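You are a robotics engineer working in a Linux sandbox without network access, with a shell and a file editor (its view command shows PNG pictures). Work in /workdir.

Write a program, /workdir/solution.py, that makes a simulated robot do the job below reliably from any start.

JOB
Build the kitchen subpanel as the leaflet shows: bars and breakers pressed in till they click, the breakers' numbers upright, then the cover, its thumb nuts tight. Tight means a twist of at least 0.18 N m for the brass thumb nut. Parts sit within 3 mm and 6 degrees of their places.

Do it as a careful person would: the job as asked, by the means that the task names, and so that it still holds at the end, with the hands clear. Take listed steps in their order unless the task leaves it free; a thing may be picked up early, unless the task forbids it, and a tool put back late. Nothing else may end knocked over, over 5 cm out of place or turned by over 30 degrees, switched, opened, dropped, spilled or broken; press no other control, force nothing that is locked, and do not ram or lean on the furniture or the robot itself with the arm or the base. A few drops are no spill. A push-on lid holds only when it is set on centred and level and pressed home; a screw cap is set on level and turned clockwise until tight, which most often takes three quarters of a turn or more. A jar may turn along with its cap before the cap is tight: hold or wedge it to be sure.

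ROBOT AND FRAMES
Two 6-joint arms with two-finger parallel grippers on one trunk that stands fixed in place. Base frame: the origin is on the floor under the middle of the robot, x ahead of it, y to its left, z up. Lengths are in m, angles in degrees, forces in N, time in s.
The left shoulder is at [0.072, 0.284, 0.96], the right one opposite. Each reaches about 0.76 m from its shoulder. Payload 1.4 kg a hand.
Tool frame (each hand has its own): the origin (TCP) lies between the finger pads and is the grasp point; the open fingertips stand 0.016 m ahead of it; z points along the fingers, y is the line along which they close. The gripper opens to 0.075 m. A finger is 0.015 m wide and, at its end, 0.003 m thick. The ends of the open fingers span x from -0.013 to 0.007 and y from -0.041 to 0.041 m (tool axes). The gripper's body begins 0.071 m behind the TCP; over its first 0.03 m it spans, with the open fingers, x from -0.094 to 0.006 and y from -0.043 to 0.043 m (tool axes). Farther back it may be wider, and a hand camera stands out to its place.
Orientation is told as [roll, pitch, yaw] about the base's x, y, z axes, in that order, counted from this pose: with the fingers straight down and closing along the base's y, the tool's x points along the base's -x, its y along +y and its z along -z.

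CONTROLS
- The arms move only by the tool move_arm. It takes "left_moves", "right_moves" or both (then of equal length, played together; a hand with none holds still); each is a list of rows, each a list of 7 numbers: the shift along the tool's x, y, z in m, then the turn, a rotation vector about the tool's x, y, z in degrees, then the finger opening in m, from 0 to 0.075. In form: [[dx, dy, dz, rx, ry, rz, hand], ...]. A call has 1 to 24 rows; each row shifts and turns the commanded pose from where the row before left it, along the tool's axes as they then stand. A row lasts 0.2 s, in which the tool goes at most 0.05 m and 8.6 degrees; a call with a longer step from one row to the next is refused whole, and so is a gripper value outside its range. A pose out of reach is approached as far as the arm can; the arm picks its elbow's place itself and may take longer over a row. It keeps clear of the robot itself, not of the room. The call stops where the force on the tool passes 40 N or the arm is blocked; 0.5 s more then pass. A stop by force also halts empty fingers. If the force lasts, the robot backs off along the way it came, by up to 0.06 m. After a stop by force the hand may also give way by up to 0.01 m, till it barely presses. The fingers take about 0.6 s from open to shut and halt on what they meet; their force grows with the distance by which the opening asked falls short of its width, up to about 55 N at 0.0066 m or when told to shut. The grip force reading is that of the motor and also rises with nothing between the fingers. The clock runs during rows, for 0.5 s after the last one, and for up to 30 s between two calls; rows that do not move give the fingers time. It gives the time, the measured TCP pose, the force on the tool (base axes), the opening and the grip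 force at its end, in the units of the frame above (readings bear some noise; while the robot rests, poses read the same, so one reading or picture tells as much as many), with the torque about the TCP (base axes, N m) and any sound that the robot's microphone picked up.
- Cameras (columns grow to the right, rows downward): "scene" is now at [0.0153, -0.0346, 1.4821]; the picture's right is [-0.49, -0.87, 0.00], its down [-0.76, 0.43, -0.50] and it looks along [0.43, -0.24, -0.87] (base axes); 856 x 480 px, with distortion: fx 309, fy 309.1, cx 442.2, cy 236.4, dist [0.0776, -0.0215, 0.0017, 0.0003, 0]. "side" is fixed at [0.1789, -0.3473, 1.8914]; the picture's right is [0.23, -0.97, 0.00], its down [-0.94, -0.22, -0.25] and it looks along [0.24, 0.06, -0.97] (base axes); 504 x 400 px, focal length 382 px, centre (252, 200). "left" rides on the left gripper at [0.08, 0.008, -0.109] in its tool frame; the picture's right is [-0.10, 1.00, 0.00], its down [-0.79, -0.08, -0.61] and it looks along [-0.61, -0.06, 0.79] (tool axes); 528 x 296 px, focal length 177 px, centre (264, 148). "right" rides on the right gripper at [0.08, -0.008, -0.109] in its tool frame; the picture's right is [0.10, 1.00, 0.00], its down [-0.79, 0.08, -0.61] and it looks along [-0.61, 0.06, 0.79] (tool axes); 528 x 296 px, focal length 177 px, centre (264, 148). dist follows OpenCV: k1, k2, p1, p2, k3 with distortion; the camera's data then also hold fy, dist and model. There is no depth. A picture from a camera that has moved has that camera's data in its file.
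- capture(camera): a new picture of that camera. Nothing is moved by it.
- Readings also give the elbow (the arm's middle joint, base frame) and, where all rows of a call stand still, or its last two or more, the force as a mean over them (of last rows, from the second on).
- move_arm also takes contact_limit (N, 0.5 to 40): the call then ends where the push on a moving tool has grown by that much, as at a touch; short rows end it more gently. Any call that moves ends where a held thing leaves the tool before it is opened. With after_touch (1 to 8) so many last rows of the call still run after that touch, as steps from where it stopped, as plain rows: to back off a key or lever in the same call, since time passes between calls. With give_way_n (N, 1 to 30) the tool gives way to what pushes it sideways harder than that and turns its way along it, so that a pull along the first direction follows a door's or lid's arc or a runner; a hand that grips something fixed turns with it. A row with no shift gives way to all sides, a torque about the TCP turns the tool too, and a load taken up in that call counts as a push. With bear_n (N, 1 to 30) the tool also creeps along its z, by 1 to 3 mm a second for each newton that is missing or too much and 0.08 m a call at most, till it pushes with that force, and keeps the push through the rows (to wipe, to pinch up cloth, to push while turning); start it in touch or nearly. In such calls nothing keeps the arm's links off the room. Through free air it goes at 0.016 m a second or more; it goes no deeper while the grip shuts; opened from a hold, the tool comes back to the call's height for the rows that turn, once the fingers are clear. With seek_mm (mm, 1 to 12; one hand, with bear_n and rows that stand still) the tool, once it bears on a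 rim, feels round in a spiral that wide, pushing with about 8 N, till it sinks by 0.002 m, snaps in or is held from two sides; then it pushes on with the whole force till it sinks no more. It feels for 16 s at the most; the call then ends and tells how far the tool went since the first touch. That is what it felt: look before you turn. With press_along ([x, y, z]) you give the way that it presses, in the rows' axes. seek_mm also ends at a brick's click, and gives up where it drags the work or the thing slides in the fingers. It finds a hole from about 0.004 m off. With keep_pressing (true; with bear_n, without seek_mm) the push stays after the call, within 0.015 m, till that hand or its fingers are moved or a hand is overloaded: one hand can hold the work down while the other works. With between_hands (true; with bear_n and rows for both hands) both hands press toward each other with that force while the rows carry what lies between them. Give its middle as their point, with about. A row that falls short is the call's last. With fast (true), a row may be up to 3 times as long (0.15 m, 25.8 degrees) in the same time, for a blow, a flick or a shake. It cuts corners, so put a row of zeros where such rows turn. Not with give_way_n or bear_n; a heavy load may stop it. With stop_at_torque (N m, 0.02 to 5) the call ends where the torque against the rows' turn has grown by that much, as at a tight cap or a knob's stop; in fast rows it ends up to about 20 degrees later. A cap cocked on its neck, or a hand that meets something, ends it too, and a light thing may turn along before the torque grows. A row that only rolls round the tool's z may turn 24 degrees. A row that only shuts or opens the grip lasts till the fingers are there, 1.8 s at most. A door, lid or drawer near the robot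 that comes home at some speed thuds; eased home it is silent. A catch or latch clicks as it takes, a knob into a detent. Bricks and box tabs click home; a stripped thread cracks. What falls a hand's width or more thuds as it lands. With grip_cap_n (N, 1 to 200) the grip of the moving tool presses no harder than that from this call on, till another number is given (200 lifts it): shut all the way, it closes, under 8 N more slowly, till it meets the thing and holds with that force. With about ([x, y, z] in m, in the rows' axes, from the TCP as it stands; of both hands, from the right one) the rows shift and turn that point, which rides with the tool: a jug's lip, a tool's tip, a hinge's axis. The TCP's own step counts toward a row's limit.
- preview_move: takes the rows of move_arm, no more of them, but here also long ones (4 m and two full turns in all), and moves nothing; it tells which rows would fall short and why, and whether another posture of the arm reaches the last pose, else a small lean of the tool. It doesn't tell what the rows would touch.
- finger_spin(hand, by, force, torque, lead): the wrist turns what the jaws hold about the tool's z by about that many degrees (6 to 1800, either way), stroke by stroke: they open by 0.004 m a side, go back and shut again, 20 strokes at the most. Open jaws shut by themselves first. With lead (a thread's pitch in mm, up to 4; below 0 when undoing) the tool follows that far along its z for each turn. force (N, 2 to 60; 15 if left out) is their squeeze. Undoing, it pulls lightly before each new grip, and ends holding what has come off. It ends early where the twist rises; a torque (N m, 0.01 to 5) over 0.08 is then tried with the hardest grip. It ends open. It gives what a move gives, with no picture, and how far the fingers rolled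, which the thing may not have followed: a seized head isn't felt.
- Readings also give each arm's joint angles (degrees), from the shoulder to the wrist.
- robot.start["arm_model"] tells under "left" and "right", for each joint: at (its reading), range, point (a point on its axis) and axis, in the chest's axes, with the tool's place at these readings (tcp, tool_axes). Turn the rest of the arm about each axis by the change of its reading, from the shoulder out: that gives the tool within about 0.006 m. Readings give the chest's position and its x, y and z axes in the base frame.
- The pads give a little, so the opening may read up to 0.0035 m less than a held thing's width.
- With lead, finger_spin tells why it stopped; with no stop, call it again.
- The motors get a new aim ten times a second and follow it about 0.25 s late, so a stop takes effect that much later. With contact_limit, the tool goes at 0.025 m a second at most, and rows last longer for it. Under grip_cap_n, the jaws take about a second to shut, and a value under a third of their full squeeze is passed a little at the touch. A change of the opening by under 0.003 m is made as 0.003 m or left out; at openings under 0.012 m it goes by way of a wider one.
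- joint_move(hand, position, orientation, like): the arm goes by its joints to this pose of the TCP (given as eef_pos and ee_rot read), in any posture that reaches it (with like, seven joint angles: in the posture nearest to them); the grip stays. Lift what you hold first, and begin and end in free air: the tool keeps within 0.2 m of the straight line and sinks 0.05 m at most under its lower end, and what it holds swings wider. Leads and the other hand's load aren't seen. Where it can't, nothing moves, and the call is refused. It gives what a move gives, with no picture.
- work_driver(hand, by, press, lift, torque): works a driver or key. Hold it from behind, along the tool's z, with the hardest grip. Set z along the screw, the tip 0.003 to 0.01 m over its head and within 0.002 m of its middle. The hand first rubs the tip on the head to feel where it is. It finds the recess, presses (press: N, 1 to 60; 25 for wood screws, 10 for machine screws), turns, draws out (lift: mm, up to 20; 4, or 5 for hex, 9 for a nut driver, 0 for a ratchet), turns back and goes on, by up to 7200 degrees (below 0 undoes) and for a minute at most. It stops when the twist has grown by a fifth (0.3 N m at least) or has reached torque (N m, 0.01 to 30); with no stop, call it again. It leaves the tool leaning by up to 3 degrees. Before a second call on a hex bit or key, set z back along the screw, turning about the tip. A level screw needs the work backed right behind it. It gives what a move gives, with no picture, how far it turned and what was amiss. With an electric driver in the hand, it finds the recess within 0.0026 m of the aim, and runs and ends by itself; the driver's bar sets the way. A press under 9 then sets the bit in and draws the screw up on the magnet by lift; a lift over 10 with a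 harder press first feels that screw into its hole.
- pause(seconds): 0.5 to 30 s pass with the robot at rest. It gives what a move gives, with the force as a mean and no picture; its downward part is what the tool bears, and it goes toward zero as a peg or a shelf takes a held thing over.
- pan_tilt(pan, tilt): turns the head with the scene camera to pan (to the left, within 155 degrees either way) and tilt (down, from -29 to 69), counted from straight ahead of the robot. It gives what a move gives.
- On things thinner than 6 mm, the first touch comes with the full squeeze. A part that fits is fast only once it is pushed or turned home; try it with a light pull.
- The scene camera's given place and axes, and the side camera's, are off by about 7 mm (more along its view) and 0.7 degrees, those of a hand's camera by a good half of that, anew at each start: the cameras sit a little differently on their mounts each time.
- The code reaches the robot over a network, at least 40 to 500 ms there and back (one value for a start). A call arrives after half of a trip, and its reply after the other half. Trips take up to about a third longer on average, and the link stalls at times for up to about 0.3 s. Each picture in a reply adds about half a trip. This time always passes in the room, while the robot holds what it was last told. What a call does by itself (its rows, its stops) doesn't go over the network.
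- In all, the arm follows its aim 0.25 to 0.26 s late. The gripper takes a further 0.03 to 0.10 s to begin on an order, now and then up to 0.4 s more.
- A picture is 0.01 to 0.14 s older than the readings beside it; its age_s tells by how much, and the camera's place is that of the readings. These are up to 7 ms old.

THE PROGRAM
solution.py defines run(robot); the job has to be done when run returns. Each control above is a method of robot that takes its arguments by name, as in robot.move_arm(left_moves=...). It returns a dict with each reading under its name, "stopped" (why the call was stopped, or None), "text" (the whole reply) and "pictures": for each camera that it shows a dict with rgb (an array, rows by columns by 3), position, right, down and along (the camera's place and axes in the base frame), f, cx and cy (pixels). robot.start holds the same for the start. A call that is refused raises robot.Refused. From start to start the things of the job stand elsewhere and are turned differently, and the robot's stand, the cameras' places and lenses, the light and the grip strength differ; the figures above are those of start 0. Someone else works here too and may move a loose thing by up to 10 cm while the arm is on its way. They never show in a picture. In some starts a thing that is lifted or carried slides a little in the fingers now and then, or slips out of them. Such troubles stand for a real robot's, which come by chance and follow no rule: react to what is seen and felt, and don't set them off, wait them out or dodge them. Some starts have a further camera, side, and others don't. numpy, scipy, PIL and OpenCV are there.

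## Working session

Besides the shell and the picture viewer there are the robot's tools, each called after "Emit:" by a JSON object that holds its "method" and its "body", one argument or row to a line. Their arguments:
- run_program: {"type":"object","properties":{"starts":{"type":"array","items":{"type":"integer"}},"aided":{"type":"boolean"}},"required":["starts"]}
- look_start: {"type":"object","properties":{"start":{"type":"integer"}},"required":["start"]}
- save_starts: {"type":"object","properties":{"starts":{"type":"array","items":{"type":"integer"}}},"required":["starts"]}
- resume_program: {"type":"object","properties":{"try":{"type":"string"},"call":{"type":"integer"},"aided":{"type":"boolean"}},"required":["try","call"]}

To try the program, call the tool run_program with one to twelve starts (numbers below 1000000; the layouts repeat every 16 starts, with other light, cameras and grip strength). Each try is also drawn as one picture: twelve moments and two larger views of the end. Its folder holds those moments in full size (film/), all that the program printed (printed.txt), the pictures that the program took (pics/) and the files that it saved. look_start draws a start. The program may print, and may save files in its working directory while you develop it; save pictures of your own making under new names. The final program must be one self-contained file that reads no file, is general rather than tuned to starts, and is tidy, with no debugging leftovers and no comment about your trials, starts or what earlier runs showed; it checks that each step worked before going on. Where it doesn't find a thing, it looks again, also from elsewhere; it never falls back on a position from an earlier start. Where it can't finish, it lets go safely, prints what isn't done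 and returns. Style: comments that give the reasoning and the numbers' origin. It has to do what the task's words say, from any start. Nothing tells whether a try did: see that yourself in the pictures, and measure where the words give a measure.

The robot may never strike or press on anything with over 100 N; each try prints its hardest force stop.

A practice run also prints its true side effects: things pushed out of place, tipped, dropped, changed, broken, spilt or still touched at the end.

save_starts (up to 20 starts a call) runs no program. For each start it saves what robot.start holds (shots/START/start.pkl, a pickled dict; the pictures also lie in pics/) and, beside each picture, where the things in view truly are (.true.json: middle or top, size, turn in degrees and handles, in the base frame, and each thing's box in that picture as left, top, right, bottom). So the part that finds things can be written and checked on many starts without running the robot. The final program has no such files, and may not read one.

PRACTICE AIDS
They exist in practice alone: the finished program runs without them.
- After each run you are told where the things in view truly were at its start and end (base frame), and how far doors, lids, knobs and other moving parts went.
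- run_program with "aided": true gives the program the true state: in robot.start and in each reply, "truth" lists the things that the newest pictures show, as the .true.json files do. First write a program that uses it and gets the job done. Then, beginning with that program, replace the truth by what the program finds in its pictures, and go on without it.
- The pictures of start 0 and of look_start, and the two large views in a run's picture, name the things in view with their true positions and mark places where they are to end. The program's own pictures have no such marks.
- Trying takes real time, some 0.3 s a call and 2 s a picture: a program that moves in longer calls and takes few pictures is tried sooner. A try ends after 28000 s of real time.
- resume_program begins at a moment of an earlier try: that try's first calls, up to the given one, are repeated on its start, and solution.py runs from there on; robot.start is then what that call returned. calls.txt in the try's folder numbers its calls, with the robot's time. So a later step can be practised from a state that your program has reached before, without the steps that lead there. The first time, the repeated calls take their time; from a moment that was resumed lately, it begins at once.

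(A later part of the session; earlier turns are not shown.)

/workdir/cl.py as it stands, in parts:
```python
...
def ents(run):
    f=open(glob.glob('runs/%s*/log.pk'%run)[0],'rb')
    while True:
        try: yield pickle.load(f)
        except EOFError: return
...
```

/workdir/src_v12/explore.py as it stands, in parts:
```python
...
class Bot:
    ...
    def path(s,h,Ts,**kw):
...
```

```bash
cd /workdir; cat cl.py q3.py st2.py mx.py; cat src/devlog.py src/tap.py
```

```text
import sys,glob,pickle
import numpy as np
def ents(run):
    f=open(glob.glob('runs/%s*/log.pk'%run)[0],'rb')
    while True:
        try: yield pickle.load(f)
        except EOFError: return
if __name__=='__main__':
  run,a,b=sys.argv[1],int(sys.argv[2]),int(sys.argv[3])
  for e in ents(run):
    if a<=e['n']<=b:
        if e['call']=='move_arm':
            h='left' if 'left_moves' in e['kw'] else 'right';r=e['r'];M=np.array(e['kw'][h+'_moves'])
            print(e['n'],h[0],len(M),{k:v for k,v in e['kw'].items() if 'moves' not in k} or '',(np.array(r[h+'_eef_pos'])*1e3).round().astype(int).tolist(),np.round(r[h+'_ee_rot']).astype(int).tolist(),'w%.1f/%.0f g%.0f'%(r[h+'_gripper_width']*1e3,M[-1,6]*1e3,r[h+'_gripper_force']),'F',np.round(r[h+'_ft_force']).astype(int).tolist(),r.get('heard') or '',(r['stopped'] or '')[11:70])
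        else: print(e['n'],e['call'],e.get('cam',''))
    if e['n']>b: break
import sys
from cl import *
# q3.py run name x y a b : truth of the named thing nearest (x,y) mm at captures a..b
run,name,x,y,a,b=sys.argv[1:3]+list(map(float,sys.argv[3:7]));prev=None
for e in ents(run):
    if a<=e['n']<=b and e.get('truth'):
        c=[t for t in e['truth'] if name in t['name'] and 'centre' in t]
        if c:
            t=min(c,key=lambda t:np.hypot(t['centre'][0]*1e3-x,t['centre'][1]*1e3-y));s='%s yaw %.0f tilt %s z %s'%([round(v*1e3) for v in t['centre']],t['yaw'],t['tilt'],[round(v*1e3) for v in t['foot_top_z']])
            if s!=prev: print(e['n'],s)
            prev=s
    if e['n']>b: break
import sys;sys.path[:0]=['src','.']
from cl import *
from kin import *
np.set_printoptions(precision=1,suppress=True,linewidth=150)
run,a,b=sys.argv[1],int(sys.argv[2]),int(sys.argv[3]);T=None
for e in ents(run):
    if a<=e['n']<=b and e['call']=='move_arm':
        h='left' if 'left_moves' in e['kw'] else 'right';r=e['r'];M=np.array(e['kw'][h+'_moves']);q=reading(r,h)
        if T is None: T=forward(h,q);t=r['t'];continue
        W=[]
        for m in M: T=T@pose(m[:3],expm(rad(m[3:6])));W.append(T)
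        j,s=inverse(h,np.array(W))
        print(e['n'],len(M),'dt %.1f'%(r['t']-t),'read',np.degrees(q),'cmd-read',np.degrees(j[-1]-q),'minspare %.1f end %.1f'%(s.min()*1e3,s[-1]*1e3),'maxrow',np.degrees(np.abs(np.diff(j,axis=0)).max(0)) if len(M)>1 else '');t=r['t']
    if e['n']>b: break
import sys,cv2,glob
from mont import mont
# mx.py cols scale RUN:n ... (nearest picture at or before n)
s=float(sys.argv[2]);ims=[]
for a in sys.argv[3:]:
    r,n=a.split(':');run=sorted(glob.glob('runs/%s*'%r))[0]
    n=max(k for k in (int(f.split('/')[-1][:-4]) for f in glob.glob(run+'/m/*.jpg')) if k<=int(n))
    ims.append(cv2.resize(cv2.imread('%s/m/%d.jpg'%(run,n)),(int(1056*s),int(480*s)),interpolation=cv2.INTER_AREA))
cv2.imwrite('v/a.png',mont(ims,int(sys.argv[1])))
"""Development only: notes and marked-up pictures."""
from colours import *
import os,time,resource
class D: robot=None;n=0;f=None
def six(T): return np.r_[T[:3,3]*1e3,np.degrees(logm(T[:3,:3]))]
def fmt(v,n=1): return '['+' '.join('%.*f'%(n,x) for x in np.ravel(v))+']'
def mmd(v): return fmt(np.asarray(v)*[1e3,1e3,1e3,57.3,57.3,57.3])
def note(*a,loud=False):
    s='%d t%.0f '%(D.robot.n,D.robot.last['t']) if D.robot else ''
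    s+=' '.join(map(str,a))
    if D.robot is None or loud: print(s,flush=True)
    if D.robot:
        D.f=D.f or open('notes.txt','w');D.f.write(s+'\n');D.f.flush()
def truly(C,thing,T):
    """truth minus belief (mm), box-relative, for the nearest true thing of that kind in the last picture"""
    tr=getattr(D.robot,'truth',None) if D.robot else None
    if not tr: return ''
    bx=TRUEBOX(C);m=apply(bx@inv(C.box)@T,thing.kind.middle)
    c=[np.array(t['centre'])-m for t in tr if thing.name.split()[0] in t['name'] and 'centre' in t]
    return 'T'+fmt(min(c,key=np.linalg.norm)*1e3) if c else ''
def TRUEBOX(C): return pose((*(C.box[:2,3]/.05).round()*.05,.73))
def show(cell,cam,poses=(),thing=None,arm=None):
    if D.robot is None: return
    shapes=[(BOX,cell.box)]+[(t.shape,t.T) for t in cell.things if t.T is not None and t is not thing]+[(thing.shape,T) for T in poses]
    e=Edges(cam,shapes,range(len(shapes)),BENCH)
    im=cv2.resize(cam.rgb[:240,:,::-1] if cam.name!='scene' else cam.rgb[...,::-1],None,fx=2,fy=2,interpolation=cv2.INTER_CUBIC);im=(255*(im/255.)**.7).astype('uint8')
    for u,w in zip(e.uv,e.which): cv2.circle(im,tuple(((u+.5)*16-4).round().astype(int)),5,(255,0,255) if w>=len(shapes)-len(poses) else (0,255,0),-1,cv2.LINE_AA,3)
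    cv2.putText(im,str(D.robot.n),(5,im.shape[0]-8),0,.7,(0,255,255),2)
    os.makedirs('m',exist_ok=True);cv2.imwrite('m/%d.jpg'%D.robot.n,im)
def save(C,name):
    import pickle
    r=C.robot;C.robot=None;C.ledger=r.latched
    for a in C.arms: a.robot=None
    os.makedirs('c',exist_ok=True);pickle.dump(C,open('c/%d.cell'%D.robot.n,'wb'));note('saved',name,'cpu %.0f rss %d'%(time.process_time(),resource.getrusage(0).ru_maxrss/1024))
    C.robot=r
    for a in C.arms: a.robot=r
def snap(C,tag):
    import pickle
    r=C.robot
    if D.robot is None: return
    C.robot=None
    for a in C.arms: a.robot=None
    with open('snap.pk','ab') as f: pickle.dump((D.robot.n,tag,pickle.dumps(C)),f)
    C.robot=r
    for a in C.arms: a.robot=r
def restore(robot,run,n):
    import pickle
    C=pickle.load(open('/workdir/runs/%s/c/%d.cell'%(run,n),'rb'));robot.n=n;C.robot=robot=Listener(robot);robot.latched=C.__dict__.get('ledger',len(C.clicked))
    for t in C.things: t.__dict__.setdefault('pressed',0);t.__dict__.setdefault('turned',0)
    for a in C.arms: a.robot=robot;a.wound=np.zeros(6)
    for t in C.things: t.__dict__.setdefault('lead',0.);t.__dict__.setdefault('pulled',0);t.__dict__.setdefault('strayed',False)
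    C.__dict__.setdefault('arm',C.arms[0]);C.__dict__.setdefault('origin',None);C.__dict__.setdefault('slid',False)
    return C
def restof(k,T): return 'USSEEX'[int(np.argmax(k.rests[:,2,:3]@T[2,:3]))]
def desc(t,steps):
    k=t.kind;o=restof(k,t.T)+fmt(t.middle[:2]*1e3,0)
    for a,g,A,B in steps:
        lean=lambda T:np.degrees(np.arccos(np.clip(-(T@k.tools[g])[2,2],-1,1)))
        o+='-%s%s%.0f/%.0f-%s'%(a.hand[0],'xyz'[np.abs(k.tools[g][:3,1]).argmax()],lean(A),lean(B),restof(k,B))
    return o
def crashed():
    import traceback,sys
    e=sys.exc_info();D.crashes=getattr(D,'crashes',0)+1
    if D.crashes>3: raise TimeoutError
    return repr(e[1])[:100]+' '+' '.join('%s:%d'%(f.name,f.lineno) for f in traceback.extract_tb(e[2])[1:])
"""Development only: records calls and pictures."""
import pickle,zlib,time
import numpy as np
class Tap:
    def __init__(s,r):
        s.r=r;s.start=r.start;s.Refused=r.Refused;s.last=r.start;s.f=open('log.pk','wb');s.tag='';s.truth=None;s.n=0;s.t0=time.time();s.limit=1e9;s.slim={k:v for k,v in r.start.items() if k not in('pictures','truth')}
    def note(s,**kw):
        pickle.dump(dict(kw,n=s.n),s.f);s.f.flush()
    def __getattr__(s,name):
        def call(**kw):
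            if time.time()-s.t0>s.limit: raise TimeoutError('wall limit')
            r=getattr(s.r,name)(**kw);s.n+=1
            if name=='capture':
                s.truth=r.get('truth')
                s.note(call=name,cam=kw['camera'],tag=s.tag,pic=r['pictures'][kw['camera']],truth=r.get('truth'),last=s.slim,heard=r.get('heard'))
            else:
                s.slim={k:v for k,v in r.items() if k not in('pictures','truth')};s.last=r
                s.note(call=name,tag=s.tag,kw=kw,r=s.slim)
            return r
        return call
```

```bash
cd /workdir; cat > barrel.py <<'EOF'
import sys,glob,re,pickle
sys.path[:0]=['src','.']
from cl import *
import numpy as np
# every release of a bar in its pocket: truth at the last watch and at the next capture
for run in sorted(glob.glob('runs/04[0-9]_*')):
    try: L=open(run+'/notes.txt').read().splitlines()
    except: continue
    W=[int(l.split()[0]) for l in L if ' worked ' in l]
    if not W: continue
    caps={};calls={}
    for e in ents(run[5:]):
        if e['n']>max(W)+30: break
        if e['call']=='capture' and e.get('truth'): caps[e['n']]=[t for t in e['truth'] if 'bar' in t['name'] and 'centre' in t]
        elif e['call']=='move_arm': calls[e['n']]=e
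    for n in W:
        if n+1 not in caps or n+2 not in calls: continue
        e=calls[n+2];h='left' if 'left_moves' in e['kw'] else 'right'
        if e['kw'][h+'_moves'][-1][6]<0.005: continue
        p=np.array(e['r'][h+'_eef_pos'])
        if p[0]<0.55 : continue
        nx=min([k for k in caps if k>n+1],default=None)
        def f(k):
            if k is None or not caps[k]: return ''
            t=min(caps[k],key=lambda t:np.linalg.norm(np.array(t['centre'])[:2]-p[:2]))
            return '%s yaw %.0f tilt %s z %s'%(np.round(np.array(t['centre'])*1e3,1).tolist(),t['yaw'],t['tilt'],[round(v*1e3,1) for v in t['foot_top_z']])
        print(run[5:],n,h[0],np.round(e['r'][h+'_ee_rot']).astype(int).tolist(),'open %.0f'%(e['kw'][h+'_moves'][-1][6]*1e3),'|',f(n+1),'->',f(nx))
EOF
python barrel.py
```

```text
040_start17 888 r [-27, -49, 110] open 29 | [611.0, -4.0, 778.0] yaw 91 tilt 21 z [758.0, 797.0] -> [615.0, 0.0, 765.0] yaw 90 tilt 67 z [754.0, 776.0]
040_start18 66 r [-20, -40, 104] open 28 | [615.0, 2.0, 772.0] yaw -90 tilt 11 z [757.0, 786.0] -> [618.0, -1.0, 767.0] yaw -90 tilt 0 z [755.0, 779.0]
040_start20 407 r [-18, -28, 95] open 28 | [616.0, -50.0, 768.0] yaw -90 tilt 12 z [754.0, 782.0] -> [618.0, -51.0, 767.0] yaw -90 tilt 0 z [755.0, 779.0]
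040_start23 130 l [14, -30, -96] open 29 | [616.0, 100.0, 769.0] yaw 91 tilt 16 z [755.0, 783.0] -> [618.0, 100.0, 767.0] yaw 90 tilt 0 z [755.0, 779.0]
040_start28 376 l [-25, 28, 78] open 29 | [614.0, 0.0, 768.0] yaw 90 tilt 20 z [754.0, 783.0] -> [618.0, 0.0, 767.0] yaw 90 tilt 0 z [755.0, 779.0]
040_start29 118 l [-15, 23, 82] open 28 | [615.0, 97.0, 771.0] yaw 89 tilt 12 z [756.0, 786.0] -> [618.0, 99.0, 767.0] yaw 90 tilt 0 z [755.0, 779.0]
040_start30 598 l [33, -46, -113] open 28 | [666.0, 49.0, 767.0] yaw -90 tilt 20 z [754.0, 781.0] -> [668.0, 50.0, 767.0] yaw -90 tilt 0 z [755.0, 779.0]
040_start31 454 l [-23, 25, 79] open 29 | [614.0, 0.0, 770.0] yaw -89 tilt 19 z [755.0, 785.0] -> [618.0, 0.0, 767.0] yaw -90 tilt 0 z [755.0, 779.0]
041_start32 95 r [15, 31, -82] open 28 | [615.0, -198.0, 771.0] yaw -90 tilt 15 z [756.0, 785.0] -> [618.0, -200.0, 767.0] yaw -90 tilt 0 z [755.0, 779.0]
041_start33 148 r [20, 21, -84] open 28 | [615.0, 0.0, 768.0] yaw 89 tilt 19 z [754.0, 782.0] -> [618.0, 0.0, 767.0] yaw 90 tilt 0 z [755.0, 779.0]
041_start34 61 r [24, 18, -80] open 28 | [615.0, 0.0, 767.0] yaw -90 tilt 19 z [754.0, 781.0] -> [618.0, 0.0, 767.0] yaw -90 tilt 0 z [755.0, 779.0]
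041_start36 108 r [17, 20, -86] open 28 | [614.0, -48.0, 771.0] yaw -90 tilt 12 z [758.0, 785.0] -> [618.0, -50.0, 767.0] yaw -90 tilt 0 z [755.0, 779.0]
041_start37 73 r [21, 20, -81] open 28 | [615.0, 0.0, 768.0] yaw 91 tilt 19 z [754.0, 783.0] -> [618.0, 0.0, 767.0] yaw 90 tilt 0 z [755.0, 779.0]
041_start38 144 l [-20, 19, 83] open 28 | [616.0, 0.0, 768.0] yaw 90 tilt 16 z [754.0, 781.0] -> [618.0, 0.0, 767.0] yaw 90 tilt 0 z [755.0, 779.0]
041_start39 132 l [-14, 21, 86] open 29 | [615.0, 98.0, 771.0] yaw 90 tilt 17 z [756.0, 786.0] -> [620.0, 97.0, 770.0] yaw 97 tilt 27 z [753.0, 787.0]
041_start39 192 l [-14, 24, 85] open 29 | [614.0, 94.0, 771.0] yaw -92 tilt 17 z [754.0, 788.0] -> [618.0, 94.0, 769.0] yaw -91 tilt 4 z [754.0, 784.0]
041_start42 78 r [14, 10, -87] open 29 | [616.0, -100.0, 769.0] yaw -91 tilt 16 z [754.0, 783.0] -> [618.0, -100.0, 767.0] yaw -90 tilt 0 z [755.0, 779.0]
041_start43 284 l [-22, 30, 78] open 28 | [614.0, 0.0, 771.0] yaw -91 tilt 20 z [757.0, 785.0] -> [618.0, 0.0, 767.0] yaw -90 tilt 0 z [755.0, 779.0]
041_start44 91 l [-27, 31, 75] open 28 | [615.0, 0.0, 768.0] yaw 89 tilt 22 z [754.0, 782.0] -> [615.0, 0.0, 767.0] yaw 89 tilt 20 z [754.0, 781.0]
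041_start44 131 l [-18, 23, 83] open 28 | [616.0, -1.0, 772.0] yaw 90 tilt 16 z [758.0, 785.0] -> [618.0, -1.0, 767.0] yaw 90 tilt 0 z [755.0, 779.0]
041_start45 86 l [-15, 23, 83] open 29 | [616.0, 99.0, 771.0] yaw 90 tilt 12 z [756.0, 786.0] -> [618.0, 99.0, 767.0] yaw 90 tilt 0 z [755.0, 779.0]
041_start47 76 l [-18, 31, 80] open 28 | [615.0, -3.0, 770.0] yaw 89 tilt 14 z [754.0, 786.0] -> [618.0, 0.0, 767.0] yaw 90 tilt 0 z [755.0, 779.0]
042_start53 59 r [23, 19, -81] open 28 | [615.0, 0.0, 767.0] yaw 90 tilt 19 z [754.0, 781.0] -> [618.0, 0.0, 767.0] yaw 90 tilt 0 z [755.0, 779.0]
042_start59 843 l [-22, 29, 80] open 28 | [615.0, -1.0, 767.0] yaw -90 tilt 20 z [754.0, 781.0] -> [618.0, 0.0, 767.0] yaw -90 tilt 0 z [755.0, 779.0]
042_start62 80 l [-31, 30, 76] open 28 | [665.0, 50.0, 767.0] yaw -90 tilt 24 z [754.0, 781.0] -> [666.0, 50.0, 767.0] yaw -90 tilt 21 z [754.0, 781.0]
044_start105 165 l [-6, 17, 88] open 29 | [565.0, 248.0, 771.0] yaw -89 tilt 7 z [758.0, 785.0] -> [568.0, 250.0, 767.0] yaw -90 tilt 0 z [755.0, 779.0]
044_start67 552 r [19, 26, -78] open 28 | [614.0, -99.0, 771.0] yaw 89 tilt 17 z [757.0, 785.0] -> [618.0, -100.0, 767.0] yaw 90 tilt 0 z [755.0, 779.0]
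044_start72 196 r [26, 19, -82] open 28 | [664.0, -50.0, 768.0] yaw -90 tilt 23 z [754.0, 782.0] -> [668.0, -50.0, 767.0] yaw -90 tilt 0 z [755.0, 779.0]
044_start73 206 l [-4, 0, 90] open 28 | [567.0, 249.0, 770.0] yaw 90 tilt 4 z [756.0, 784.0] -> [568.0, 250.0, 767.0] yaw 90 tilt 0 z [755.0, 779.0]
044_start83 123 r [23, 26, -76] open 29 | [615.0, -100.0, 768.0] yaw 89 tilt 20 z [754.0, 782.0] -> [618.0, -100.0, 767.0] yaw 90 tilt 0 z [755.0, 779.0]
044_start89 166 l [-4, -1, 91] open 28 | [568.0, 250.0, 770.0] yaw 91 tilt 4 z [757.0, 783.0] -> [568.0, 250.0, 767.0] yaw 90 tilt 0 z [755.0, 779.0]
045_start112 176 r [13, 20, -85] open 28 | [614.0, -199.0, 771.0] yaw -90 tilt 15 z [757.0, 785.0] -> [618.0, -200.0, 767.0] yaw -90 tilt 0 z [755.0, 779.0]
045_start114 63 r [21, 21, -82] open 28 | [616.0, 2.0, 771.0] yaw -91 tilt 16 z [756.0, 786.0] -> [618.0, 0.0, 767.0] yaw -90 tilt 0 z [755.0, 779.0]
045_start115 226 r [16, 17, -82] open 28 | [614.0, -99.0, 773.0] yaw 89 tilt 15 z [758.0, 789.0] -> [618.0, -100.0, 767.0] yaw 90 tilt 0 z [755.0, 779.0]
045_start116 79 r [17, 19, -88] open 29 | [615.0, -49.0, 772.0] yaw -91 tilt 12 z [757.0, 787.0] -> [618.0, -50.0, 767.0] yaw -90 tilt 0 z [755.0, 779.0]
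045_start119 254 l [-13, 29, 85] open 28 | [615.0, 100.0, 771.0] yaw 91 tilt 17 z [756.0, 786.0] -> [615.0, 100.0, 765.0] yaw 90 tilt 67 z [754.0, 776.0]
045_start120 185 r [28, 28, -78] open 29 | [665.0, -50.0, 768.0] yaw -90 tilt 23 z [754.0, 781.0] -> [670.0, -47.0, 772.0] yaw -73 tilt 0 z [760.0, 784.0]
045_start121 187 l [-7, 20, 88] open 28 | [565.0, 247.0, 771.0] yaw -90 tilt 8 z [758.0, 785.0] -> [568.0, 250.0, 767.0] yaw -90 tilt 0 z [755.0, 779.0]
045_start122 148 r [21, 26, -79] open 28 | [614.0, -100.0, 768.0] yaw -90 tilt 21 z [754.0, 783.0] -> [618.0, -100.0, 767.0] yaw -90 tilt 0 z [755.0, 779.0]
045_start123 444 l [-22, 29, 80] open 28 | [615.0, -1.0, 767.0] yaw -90 tilt 21 z [754.0, 781.0] -> [618.0, 0.0, 767.0] yaw -90 tilt 0 z [755.0, 779.0]
045_start124 90 l [-18, 29, 82] open 29 | [614.0, -1.0, 771.0] yaw 92 tilt 15 z [756.0, 786.0] -> [615.0, -1.0, 765.0] yaw 90 tilt 67 z [754.0, 776.0]
045_start124 200 l [-19, 18, 85] open 28 | [615.0, -2.0, 771.0] yaw 90 tilt 13 z [756.0, 786.0] -> [615.0, 0.0, 765.0] yaw 90 tilt 66 z [754.0, 776.0]
045_start124 367 l [-17, 15, 86] open 28 | [616.0, -1.0, 772.0] yaw 90 tilt 14 z [758.0, 785.0] -> [618.0, 0.0, 767.0] yaw 90 tilt 0 z [755.0, 779.0]
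045_start125 193 l [-14, 21, 83] open 28 | [616.0, 98.0, 771.0] yaw 90 tilt 10 z [758.0, 784.0] -> [618.0, 99.0, 767.0] yaw 90 tilt 0 z [755.0, 779.0]
```

```bash
cd /workdir; cat src/search.py
```

```text
from cell import *

BENCH_TOP = [block("bench", (1000 * BENCH_FRONT, 215), (-660, 600), (-1, 0))]
# The cartons are masked with 15 mm to spare: a yellow one's edge would pass for brass.
CLUTTER = FURNISHINGS + [(FURNISHINGS[-1][0] - 0.015, FURNISHINGS[-1][1] + 0.015)]
FAR = 9.0


def head_picture(cell, pan):
    for arm in cell.arms:
        cell.park(arm)
    cell.robot.pan_tilt(pan=float(pan), tilt=52)
    cam = Camera(cell.robot, "scene")
    for arm in cell.arms:
        joints = chain(arm.hand, arm.joints())
        links = np.concatenate([np.linspace(a[:3, 3], b[:3, 3], 5) for a, b in zip(joints, joints[1:])])
        cover_up(cam.hidden, cam, [([block("body", 60, 60, 60)], pose(p)) for p in links])
    return cam


def find_box(cell):
    """Finds the box by its copper and its edges. Its pose as the head camera gives it anchors all that follows."""
    look, rng = Look(BOX, "copper"), np.random.default_rng(0)
    for pan in (-5, -30, 20, -15, 10):
        cam = head_picture(cell, pan)
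        P = cam.on_plane(np.stack(np.meshgrid(np.arange(cam.w), np.arange(cam.h)), -1), BENCH)
        cam.free = FAR * (1 - cam.hidden) * (np.abs(P[..., 0] - 0.58) < 0.33) * (np.abs(P[..., 1]) < 0.75)
        # Wherever the robot stands, the strip 0.4 to 0.64 m ahead of it is mostly bare bench.
        weigh_colours(cam, bench_colour(cam.image[(np.abs(P[..., 0] - 0.52) < 0.12) & (np.abs(P[..., 1]) < 0.9)]))
        seeds = look.seeds([cam], [np.eye(4)], 12000, rng)
        seeds = seeds[seeds[:, 0, 0] > 0.85]
        if len(seeds):
            rough = look.climb([cam], seeds, rng)[0][0]
            root = diagonal(np.zeros((6, 0)), np.diag([0.008, 0.008, 0.004, 0.003, 0.003, 0.04]))
            fit = max((Fit(cam, [(BOX, pose(shift) @ rough)], [0], [0], root, BENCH)
                       for shift in ((0, 0, 0), (0, 0.012, 0), (0, -0.012, 0), (-0.008, 0, 0))), key=lambda f: f.share[0])
            if fit.share[0] > 0.45:
                T = fit.things[0][1]
                cell.box = pose((*T[:2, 3], BENCH), rot(2, logm(T[:3, :3])[2]))
                cam.T = cell.box @ inv(T) @ cam.T
                return cam
    return None


def head_view(cell, turn):
    """A picture from the head, turned by so many degrees from the box, with the camera's pose corrected by the box."""
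    cam = head_picture(cell, np.degrees(np.arctan2(cell.box[1, 3], cell.box[0, 3])) + turn)
    shapes, things = cell.scene()
    Fit(cam, shapes, [k for k, t in enumerate(things) if t is None or t.home], [], loose(0.005, 0.5), BENCH)
    return cam


def hand_view(cell, arm, target, eye):
    """A picture from a hand; target and eye are in the box's frame."""
    joints = cell.viewpoint(arm, apply(cell.box, target), apply(cell.box, eye))
    if joints is None:
        return []
    cell.travel(arm, joints)
    cam = arm.picture()
    cell.locate(arm, cam)
    return [cam]


def claim(cell, cam, *without):
    """Frees those pixels of a picture for the search that show bench top, or parts other than those known."""
    first = cam.bench is None
    if first:
        cam.bench = cover_up(np.zeros_like(cam.hidden), cam, [(BENCH_TOP, cell.box)]) * (1 - cam.hidden)
        cam.bench *= 1 - cover_up(np.zeros_like(cam.hidden), cam, [(CLUTTER + [block("steel", 103, 153, (0, RIM))], cell.box)])
    known = [([(lo - 0.002, hi + 0.002) for lo, hi, *_ in t.kind.blocks], t.T) for t in cell.things if t.T is not None and t not in without and t is not cell.held]
    cam.free, cam.explained = FAR * cam.bench * (1 - cover_up(np.zeros_like(cam.hidden), cam, known)), np.zeros_like(cam.hidden)
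    if first:
        # A picture with little bench in it goes by the last one of its camera that had enough.
        if np.count_nonzero(cam.free) > 6000:
            cell.bench_colours[cam.name] = bench_colour(cam.image[cam.free > 0])
        weigh_colours(cam, cell.bench_colours.get(cam.name, COLOURS[0, 0]))


def explain(cam, shapes, v, u):
    """For these pixels: the depth of the scene of known things, and the odds of the paint that it has there."""
    depth, paint, up, _ = cast(cam.T[:3, 3], cam.rays(np.c_[u, v]), shapes, BENCH)
    # Bench in deep shade looks like a side of it.
    return depth, np.maximum(cam.odds[v, u, 2 * paint + (up < 0.5)], np.where(paint == 0, cam.odds[v, u, 1], -100)) / 100


def claim_all(cell, cam, thing):
    """Frees for the search also what lies in or on the box and the known things."""
    claim(cell, cam, thing)
    shapes = [s for s, t in zip(*cell.scene()) if t is not thing]
    empty = np.zeros_like(cam.hidden)
    mask = cover_up(empty.copy(), cam, [(BENCH_TOP, cell.box)]) * (1 - cover_up(empty, cam, [(CLUTTER, cell.box)])) * (1 - cam.hidden)
    for v, u in np.array_split(np.array(np.nonzero(mask)), 24, 1):
        depth, odds = explain(cam, shapes, v, u)
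        cam.free[v, u], cam.explained[v, u] = depth + 0.002, np.maximum(odds, 0)
    # The known things' outlines are uncertain by a pixel.
    cam.explained = cv2.dilate(cam.explained, np.ones((2, 2)))


def detect(cell, cams, thing, near=None, within=0.15, askew=False):
    """The best-supported poses for a thing, the best first: resting on the bench, or with askew tilted and up to 8 cm higher."""
    look, rests, rng = look_of(thing.name), thing.kind.rests, np.random.default_rng(0)
    for cam in cams:
        (claim_all if askew else claim)(cell, cam, thing)
    if askew:
        tilts = Rotation.from_rotvec(rng.normal(size=(3000, 3)) * rng.uniform(0, 0.5, (3000, 1))).as_matrix()
        rests = pose(rng.uniform(0, 0.08, (3000, 1)) * (0, 0, 1), tilts) @ rng.choice(rests, 3000)
    seeds = look.seeds(cams, rests, 15000 if askew else 3000, rng)
    if near is not None:
        seeds = seeds[np.linalg.norm(apply(seeds, look.middle[None])[:, 0] - near, axis=1) < within]
    # No thing stands inside another: its core, 8 mm in from each face, has to be clear of them all.
    core = look.middle + np.maximum(thing.kind.size / 2 - 0.008, 0) * (np.indices((3, 3, 3)).reshape(3, -1).T - 1)
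    seeds = seeds[clearance(apply(seeds, core), np.zeros(len(core)), cell.solids(thing)[1:]) > -0.008 * askew]
    if near is None:
        for name, middle in cell.phantoms:
            seeds = seeds[(name != thing.name) | (np.linalg.norm(apply(seeds, look.middle[None])[:, 0] - middle, axis=1) > 0.025)]
    if not len(seeds):
        return []
    poses, scores, agreements = look.climb(cams, seeds, rng)
    for keep in (24, 6) if askew else ():
        seeds = np.concatenate([poses, seeds])
        poses, scores, agreements = look.climb(cams, seeds, rng, keep, (0, 0, 0))
    return list(poses[(agreements > (0.1 if askew else 0.2)) & (scores > 0.6 * scores[0])])


def weigh_poses(cell, arm, cam, thing, poses):
    """Draws the scene pixel by pixel with the thing at each pose.

    Returns per pose: by how much it beats the scene without the thing, per pixel of it, and the number of those pixels."""
    mask = cover_up(np.zeros_like(cam.hidden), cam, [([(thing.shape.low, thing.shape.high)], T) for T in poses]) * (1 - cam.hidden)
    step = int(mask.sum() / 4000) + 1
    v, u = np.argwhere(mask)[::step].T
    behind, without = explain(cam, [s for s, t in zip(*cell.scene(cam, arm)) if t is not thing], v, u)
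    rows = []
    for T in poses:
        dist, paint, up, which = cast(cam.T[:3, 3], cam.rays(np.c_[u, v]), [(thing.shape, T)], BENCH)
        front = (which == 0) & (dist < behind)
        rows.append((step * (cam.odds[v, u, 2 * paint + (up < 0.5)] / 100 - without)[front].sum(), step * front.sum()))
    return np.array(rows, float).T


def judge(cell, arm, cam, thing, poses, shift=0.004, turn=4):
    """Fits a thing's edges to a picture from each of the poses.

    Returns the fitted poses, their merits, and whether the picture bears each out by both colours and edges."""
    old, found, shares = thing.T, [], np.zeros(len(poses))
    for k, thing.T in enumerate(poses):
        shares[k] = cell.refit(arm, cam, thing, shift, turn, 0 if thing.resting else turn + 1).share.max()
        found.append(thing.T)
    thing.T = old
    gains, areas = weigh_poses(cell, arm, cam, thing, found)
    cell.last_judge = gains / (areas + 1), areas, shares  #dev
    return np.array(found), gains / (areas.max() + 1) + shares, (areas > 150) & (shares > 0.3) & (gains / (areas + 1) + 2 * shares > 1.1)


def lookalikes(thing, poses, cam):
    """The poses and those that colours hardly tell from them: a breaker with its ends swapped, a lying bar rolled over."""
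    kind, eye, found = thing.kind, cam.T[:3, 3], list(poses)
    for T in poses:
        if "breaker" in thing.name:
            found.append(T @ pose(R=rot(2, np.pi)))
        elif "bar" in thing.name and kind.resting(T) and kind.rest(T) < 3:
            # Each shows its upper face at the same place in the picture.
            ray = apply(T, kind.middle) * (1, 1, 2) - (0, 0, BENCH) - eye
            for rest in kind.rests[:3]:
                top = eye + ray * (BENCH + 2 * apply(rest, kind.middle)[2] - eye[2]) / ray[2]
                found.append(pose((*top[:2], BENCH), rot(2, np.arctan2(-T[0, 1], T[1, 1]))) @ rest)
    found, distinct = np.array(found), []
    middles = apply(found, kind.middle[None])[:, 0]
    for k, T in enumerate(found):
        if not (kind.alike(found[distinct], T) & (np.linalg.norm(middles[distinct] - middles[k], axis=1) < 0.004)).any():
            distinct.append(k)
    return found[distinct]


def decide(thing, poses, merits):
    """The number of the best pose. One view may not show which way a thing lies, so what earlier ones showed counts too."""
    merits = merits + (0 if thing.T is None else thing.lead * thing.kind.alike(poses, thing.T))
    best = merits.argmax()
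    thing.lead = min(merits[best] - merits[~thing.kind.alike(poses, poses[best])].max(initial=-9), 0.1 if thing.T is None else 0.25)
    return best


def examine(cell, arm, cam, thing, reach=0.02):
    """Sets a thing's pose by a close picture, seeking it within this reach. Returns whether it is there."""
    claim(cell, cam, thing)
    poses = lookalikes(thing, [thing.T] + detect(cell, [cam], thing, thing.middle, reach)[:4], cam)
    poses, merits, borne = judge(cell, arm, cam, thing, poses)
    k = decide(thing, poses, merits)
    note("examine", thing.name, *[fmt(v, 2) for v in cell.last_judge[::2]], fmt(cell.last_judge[1][k], 0), k, borne[k], fmt(six(inv(thing.T) @ poses[k]), 0), "lead %.2f" % thing.lead)  #dev
    show(cell, cam, [poses[k]], thing)  #dev
    thing.T = poses[k] if borne[k] else thing.T
    return borne[k]


def confirm(cell, cams, thing, poses):
    """The best of the poses at the first place where one of the three pictures that show most of it bears that out; or None."""
    while poses:
        middles = apply(np.array(poses), thing.kind.middle[None])[:, 0]
        near = np.linalg.norm(middles - middles[0], axis=1) < 0.03
        shown = np.array([look_of(thing.name).score([cam], poses[0][None])[1][0] for cam in cams])
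        rivals = lookalikes(thing, np.array(poses)[near], cams[shown.argmax()])
        verdicts = [judge(cell, None, cams[k], thing, rivals) for k in np.argsort(-shown)[:3] if shown[k]]
        best = decide(thing, rivals, sum((merits for _, merits, _ in verdicts), np.zeros(len(rivals))))
        for found, _, borne in verdicts:
            if borne[best]:
                return found[best]
        poses = list(np.array(poses)[~near])
    return None


def refit_held(cell, arm, cam):
    """Finds the held thing's pose in the fingers. Returns the share of its edges that were found.

    Between flat pads it stays within a millimetre or two of where it was gripped, unless its weight has drawn it down."""
    thing, rng, tool = cell.held, np.random.default_rng(0), cam.T @ inv(arm.mount)
    shapes, things = cell.scene(cam, arm)
    k, gripped = things.index(thing), tool @ inv(cell.anchor)
    claim(cell, cam)
    cam.free = FAR * (1 - cam.hidden)
    downs = np.linspace(cell.down, -tool[2, :3], 9) * (1, 0, 1)
    downs /= np.linalg.norm(downs, axis=1, keepdims=True)
    shifts = (rot(1, rng.normal(size=1500) * 0.1) @ rng.choice(downs, 1500)[..., None])[..., 0] * rng.uniform(0.005, 0.035, (1500, 1))
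    slides = tool @ pose(PAD + shifts, rot(1, rng.normal(size=1500) * 0.05)) @ pose(-PAD) @ inv(cell.anchor)
    # A bar's screws repeat every 10 mm, so it may have been gripped that far from where it seemed to be.
    firm = [gripped @ pose((0, y, 0)) for y in (0, 0.01, -0.01)[:3 if "bar" in thing.name and abs(cell.anchor[1, 1]) < 0.5 else 1]]
    starts = firm + [tool @ inv(cell.grasp)] * cell.slid + list(foremost(slides, look_of(thing.name).score([cam], slides)[0], 3, 0.006))
    poses, shares, doubts = [], [], []
    for n, T in enumerate(starts):
        grasp, shapes[k] = inv(T) @ tool, (thing.shape, T)
        # Blur makes a thing look nearer or farther, so along the line of sight a picture hardly outweighs the pose at the grip.
        ray = (cam.T[:3, 3] - apply(T, thing.kind.middle)) @ T[:3, :3]
        slide = 0.0016 * (np.eye(3) - 0.5 * np.outer(ray, ray) / (ray @ ray)) if n < len(firm) else 0.003 * np.eye(3)
        turn = grasp[:3, :3] * rad([0.7, 3, 0.7])
        root = np.block([[slide @ grasp[:3, :3] * (1, 0.25, 1), np.cross(apply(grasp, PAD), turn.T).T], [np.zeros((3, 3)), turn]])
        fit = Fit(cam, shapes, [k], [k], diagonal(np.zeros((6, 0)), root), BENCH)
        moved = inv(tool) @ fit.things[k][1] @ cell.anchor
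        shift = (apply(moved, PAD) - PAD) * (1, 0, 1)
        along = (downs @ shift).max()
        doubt = 2 * logm(moved[:3, :3])[1] ** 2
        if n < len(firm):
            doubt += 0.08 * bool(n) + 0.02 * (np.linalg.solve(root, fit.x[6:])[:3] ** 2).sum()
        else:
            doubt += 0.15 if along > 0.003 and np.sqrt(shift @ shift - along ** 2 + 1e-12) < 0.002 + 0.2 * along else np.inf
        poses.append(fit.things[k][1]), shares.append(fit.share[k]), doubts.append(doubt)
    gains, areas = weigh_poses(cell, arm, cam, thing, poses)
    best = (gains / (areas.max() + 1) + shares - doubts).argmax()
    cell.last_held = (gains / (areas.max() + 1), np.array(shares), np.array(doubts), [inv(tool) @ T for T in poses], best)  #dev
    cell.grasp, cell.slid = inv(poses[best]) @ tool, int(best >= len(firm))
    if not cell.slid:
        cell.anchor = inv(firm[best]) @ tool
    return shares[best]


def survey_views(cell):
    """Pictures of the whole bench, in sets, each from other places than the one before."""
    left, right = cell.arms
    for shift in (0, 0.06, -0.05):
        cams = [head_view(cell, -18 + 250 * shift)]
        for arm, spots in ((left, ((0.14, 0.05), (-0.17, 0))), (right, ((0.14, -0.1), (0.08, -0.33), (-0.12, -0.42), (-0.16, -0.2)))):
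            for x, y in spots:
                cams += hand_view(cell, arm, (x, y + shift, 0), (x - 0.03, y + 2 * shift, 0.26))
        yield cams


def find_missing(cell, cams, guess=False):
    """Looks in the pictures for each thing whose pose isn't known. One that has strayed may also lie askew or in the box.

    With guess, the likeliest pose will do where the pictures bear none out."""
    for thing in cell.things:
        if thing.T is None:
            poses = detect(cell, cams, thing)[:4]
            T = confirm(cell, cams, thing, poses)
            if T is None and thing.strayed:
                askew = detect(cell, cams, thing, askew=True)[:4]
                T, poses = confirm(cell, cams, thing, askew), poses + askew
            if thing.strayed or T is None: note("find", thing.name, T is not None, len(poses), fmt(six(inv(cell.box) @ (poses[0] if T is None else T)), 0) if poses else "")  #dev
            thing.T = poses[0] if T is None and guess and poses else T
            for cam in cams[-1:] if thing.strayed and thing.T is not None else (): show(cell, cam, [thing.T], thing)  #dev
    return all(thing.T is not None for thing in cell.things)


def survey(cell, cams=()):
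    """Looks over the bench till all things are found."""
    cams = list(cams)
    for k, more in enumerate(survey_views(cell)):
        cams = cams[-12:] + more
        if find_missing(cell, cams, k > 0):
            break


def look_again(cell, arm, thing, centre):
    """Finds a thing that is not where it was: first from above that place, then over the whole bench."""
    thing.T, thing.strayed, cams, (x, y, _) = None, True, [], apply(inv(cell.box), centre)
    for dx, dy in ((-0.03, 0), (-0.08, 0.1), (-0.08, -0.1)):
        cams += hand_view(cell, arm, (x, y, 0), (x + dx, y + dy, 0.27))
    find_missing(cell, cams)
    if thing.T is None:
        survey(cell, cams)
```

```bash
cd /workdir; cat src/cell.py; python cl.py 045_start120 184 192 | cut -c1-200; python st2.py 045_start120 186 191
```

```text
from colours import *
from devlog import *  #dev


class Thing:
    """A part: its pose T (None: not known), and whether it is fitted."""

    def __init__(self, name, T=None):
        self.name, self.T, self.home = name, T, False
        self.lead = 0.0  # by how much the pictures so far favour this way to lie over the next best
        self.strayed, self.pulled = False, 0  # whether it has been lost, and how often it has been dragged
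        self.pressed, self.turned = 0, 0  # how often it has been pressed again, and by how many degrees screwed down
        self.mishaps = 0.0  # per grasp: how much went wrong with it or one like it

    kind = property(lambda self: KINDS[self.name])
    shape = property(lambda self: self.kind.shape)
    middle = property(lambda self: apply(self.T, self.kind.middle))
    resting = property(lambda self: self.kind.resting(self.T))

    def blame(self, g, amount):
        """Makes grasp number g dearer, and those within some 30 degrees and 2 cm of it."""
        tools = self.kind.tools[:, :3] / (1, 1, 1, 0.03)
        self.mishaps = self.mishaps + amount * np.exp(-2 * ((tools - tools[g]) ** 2).sum((1, 2)))


def planar(T, shift, turn, tip=0.0):
    """Prior spread (columns of a twist in T's axes) of a thing that rests on a level face."""
    R = T[:3, :3].T
    return np.block([[R * (shift, shift, tip * 0.03), np.zeros((3, 3))], [np.zeros((3, 3)), R * (tip, tip, turn)]])


def diagonal(*roots):
    return scipy.linalg.block_diag(*roots)


def loose(shift, turn):
    return np.diag([shift] * 3 + [rad(turn)] * 3)


class Cell:
    """The robot, what is known of the bench, and the moves and looks that all steps are made of."""

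    def __init__(self, robot):
        self.robot, self.box, self.things, self.bench_colours = Listener(robot), None, [], {}
        self.arms = [Arm(self.robot, "left"), Arm(self.robot, "right")]
        # The thing in a hand, and the tool's pose in that thing's frame: as last seen, and as it was gripped.
        self.held = self.grasp = self.anchor = None
        self.down, self.slid = None, False  # the way its weight pulled when it was lifted (tool axes), and whether it followed
        self.arm, self.origin = self.arms[0], None  # the arm that moved last, and where it took the thing
        self.phantoms = []  # where a closer look showed that a thing is not

    foot = property(lambda self: inv(self.grasp)[:3, 3])
    clicked = property(lambda self: [t for t in self.things if t.home and t.name.endswith(("bar", "breaker"))])

    def solids(self, *without):
        top = [block("bench", (1000 * BENCH_FRONT, 250), 950, (-50, 0))]
        return [(top, self.box), (BOX_SOLID, self.box), (TRUNK, np.eye(4))] + [([b], self.box) for b in FURNISHINGS] + [
            (t.kind.blocks, t.T) for t in self.things if t.T is not None and t is not self.held and t not in without]

    def balls(self, arm):
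        balls = hand_balls(arm.width)
        if self.held and arm.load:
            load = apply(inv(self.grasp), lattice(self.held.shape.low, self.held.shape.high, 0.025))
            balls = np.r_[balls, np.c_[load, np.zeros(len(load))]]
        return balls

    def park(self, arm):
        goal = rad([65 if arm.hand == "left" else -65, -10, 10, -8, 0, 0])
        if np.abs(arm.joints() - goal).max() > rad(10):
            if self.box is None:
                arm.follow([np.r_[arm.joints()[0], goal[1:]], goal])
            else:
                self.travel(arm, goal)

    def travel(self, arm, goal, vias=()):
        """Goes to these joint angles by way of the others, with the other arm out of the way."""
        if abs(goal[0] - rad(65 if arm.hand == "left" else -65)) > 1e-9:
            self.park(self.arms[1 - self.arms.index(arm)])
        self.arm, arm.fix = arm, np.eye(4)
        marks = [arm.joints(), *vias, goal]
        legs = [route(arm, start, end, self.solids(), self.balls(arm)) for start, end in zip(marks, marks[1:])]
        if None not in legs:
            arm.follow(sum(legs, []))
        elif vias:
            self.travel(arm, goal)
        else:
            raise Setback("no clear way for the arm")

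    def viewpoint(self, arm, target, eye, roll=None, room=0.029):
        """Joint angles that bring the camera near the eye point, with the target above the fingers in its picture."""
        rng = np.random.default_rng(0)
        eyes = eye + rng.normal(size=(6000, 3)) * rng.uniform(0, 0.12, (6000, 1))
        sight = target - eyes
        sight /= np.linalg.norm(sight, axis=1, keepdims=True)
        right = np.cross(rng.normal(size=sight.shape), sight)
        right /= np.linalg.norm(right, axis=1, keepdims=True)
        T = pose(eyes, np.stack([right, np.cross(sight, right), sight], -1) @ rot(0, rad(-21))) @ inv(arm.mount)
        joints, spare = arm.solve(T)
        cost = np.linalg.norm(eyes - eye, axis=1) + 0.03 * strain(joints, spare) + 0.01 * np.abs(joints[:, 4])
        cost += 0.01 * np.abs(joints[:, 5]) if roll is None else 0.05 * np.abs(joints[:, 5] - roll)
        order = np.argsort(cost)[:min(300, np.isfinite(cost).sum())]
        balls = self.balls(arm)
        clear = order[clearance(apply(T[order], balls[:, :3]), balls[:, 3], self.solids() + self.unseen()) > room]
        return joints[clear[0]] if len(clear) else None

    def unseen(self):
        """Till all things are found, the whole bench counts as covered to the height of the tallest."""
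        known = self.things and all(t.T is not None for t in self.things)
        return [] if known else [([block("bench", 250, 950, (0, 105))], self.box)]

    def scene(self, cam=None, arm=None):
        """All placed things as (shape, pose), the box first, and the Things that go with them."""
        if self.held and arm:
            self.held.T = cam.T @ inv(arm.mount) @ inv(self.grasp)
        placed = [t for t in self.things if t.T is not None and (arm or t is not self.held)]
        return [(BOX, self.box)] + [(t.shape, t.T) for t in placed], [None] + placed

    def locate(self, arm, cam, shift=0.003, turn=0.5):
        """Corrects the camera's pose by the box and what is fixed in it, if enough of that shows."""
        shapes, things = self.scene(cam, arm)
        guess, fixed = cam.T, [k for k, t in enumerate(things) if t is None or t.home]
        # The cover's holes leave it a millimetre or two of play on the studs.
        cover = [k for k in fixed[1:] if things[k].name == "cover"]
        fit = Fit(cam, shapes, fixed, cover, diagonal(loose(shift, turn), *[planar(self.box, 0.0012, rad(0.3)) for _ in cover]), BENCH)
        self.last_locate = (fit.count, max(fit.share[0], fit.borne), fit.x * 1e3, fit.share[0], fit.borne)  #dev
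        if fit.count < 150 or max(fit.share[0], fit.borne) < 0.4:
            cam.T = guess
            return None
        arm.learn(cam.T, fit.spread[:6, :6])
        arm.believe(cam.T)
        return fit

    def calibrate(self, arm):
        """Four views of the box from different postures give the camera's mount and the joints' offsets."""
        side, views = 1 if arm.hand == "left" else -1, []
        for dx, dy, height, roll in ((-0.15, 0.1, 0.32, 0), (-0.05, 0.15, 0.27, 70), (-0.2, 0, 0.24, -60), (0, 0.05, 0.29, 0)):
            joints = self.viewpoint(arm, apply(self.box, (0, 0, 0.03)), apply(self.box, (dx, side * dy, height)), side * rad(roll))
            if joints is not None:
                self.travel(arm, joints)
                views.append((arm.picture(), arm.read, arm.play))
        arm.mount = true_mount(arm.hand, [v[0] for v in views], arm.width)
        for k, (cam, arm.read, arm.play) in enumerate(views):
            arm.fix = np.eye(4)
            cam.T = arm.tool() @ arm.mount
            hide_gripper(cam, arm.mount, arm.width)
            self.locate(arm, cam, *((0.015, 2.5) if k == 0 else (0.007, 1.2)))
        return [v[0] for v in views]

    def refit(self, arm, cam, thing, shift=0.004, turn=4, tip=0.0):
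        """Refines the pose of a resting thing in a picture. Returns the share of its edges that were found."""
        shapes, things = self.scene(cam, arm)
        k = things.index(thing)
        fit = Fit(cam, shapes, [k], [k], diagonal(np.zeros((6, 0)), planar(thing.T, shift, rad(turn), rad(tip))), BENCH)
        thing.T = fit.things[k][1]
        return fit
184 r 6  [658, -52, 784] [27, 27, -78] w13.6/0 g58 F [6, 0, 4]  
185 r 1  [660, -53, 785] [27, 27, -78] w13.6/0 g58 F [-11, -5, 1]  
186 capture right
187 r 1  [664, -54, 790] [28, 28, -78] w28.5/29 g0 F [4, 0, 1]  
188 r 5  [652, -66, 843] [28, 28, -77] w28.5/29 g0 F [7, 3, -1]  
189 r 1  [652, -66, 843] [28, 28, -77] w9.0/8 g0 F [4, 1, -1]  
190 r 17  [666, -43, 825] [1, -46, 19] w9.0/8 g0 F [5, 2, 0]  
191 capture right
192 r 2  [664, -45, 812] [0, -45, 21] w9.0/8 g0 F [-7, -3, 1]  
188 5 dt 1.6 read [  11.6   67.9  -43.7  -55.2   25.3 -103.1] cmd-read [-0.6 -0.9 -0.6  0.4 -0.2  0.2] minspare 8.4 end 19.9 maxrow [0.4 2.8 3.7 1.4 0.7 0.4]
189 1 dt 1.5 read [  11.6   67.9  -43.7  -55.2   25.6 -103. ] cmd-read [-0.6 -0.9 -0.6  0.4 -0.5  0.2] minspare 19.9 end 19.9 maxrow 
190 17 dt 4.0 read [ 23.2  67.9 -45.7 -68.7  -1.8  -3. ] cmd-read [-0.2  1.8 -2.3  1.7 -1.   0.2] minspare 11.9 end 15.6 maxrow [0.7 1.6 3.3 4.7 1.8 6.3]
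```

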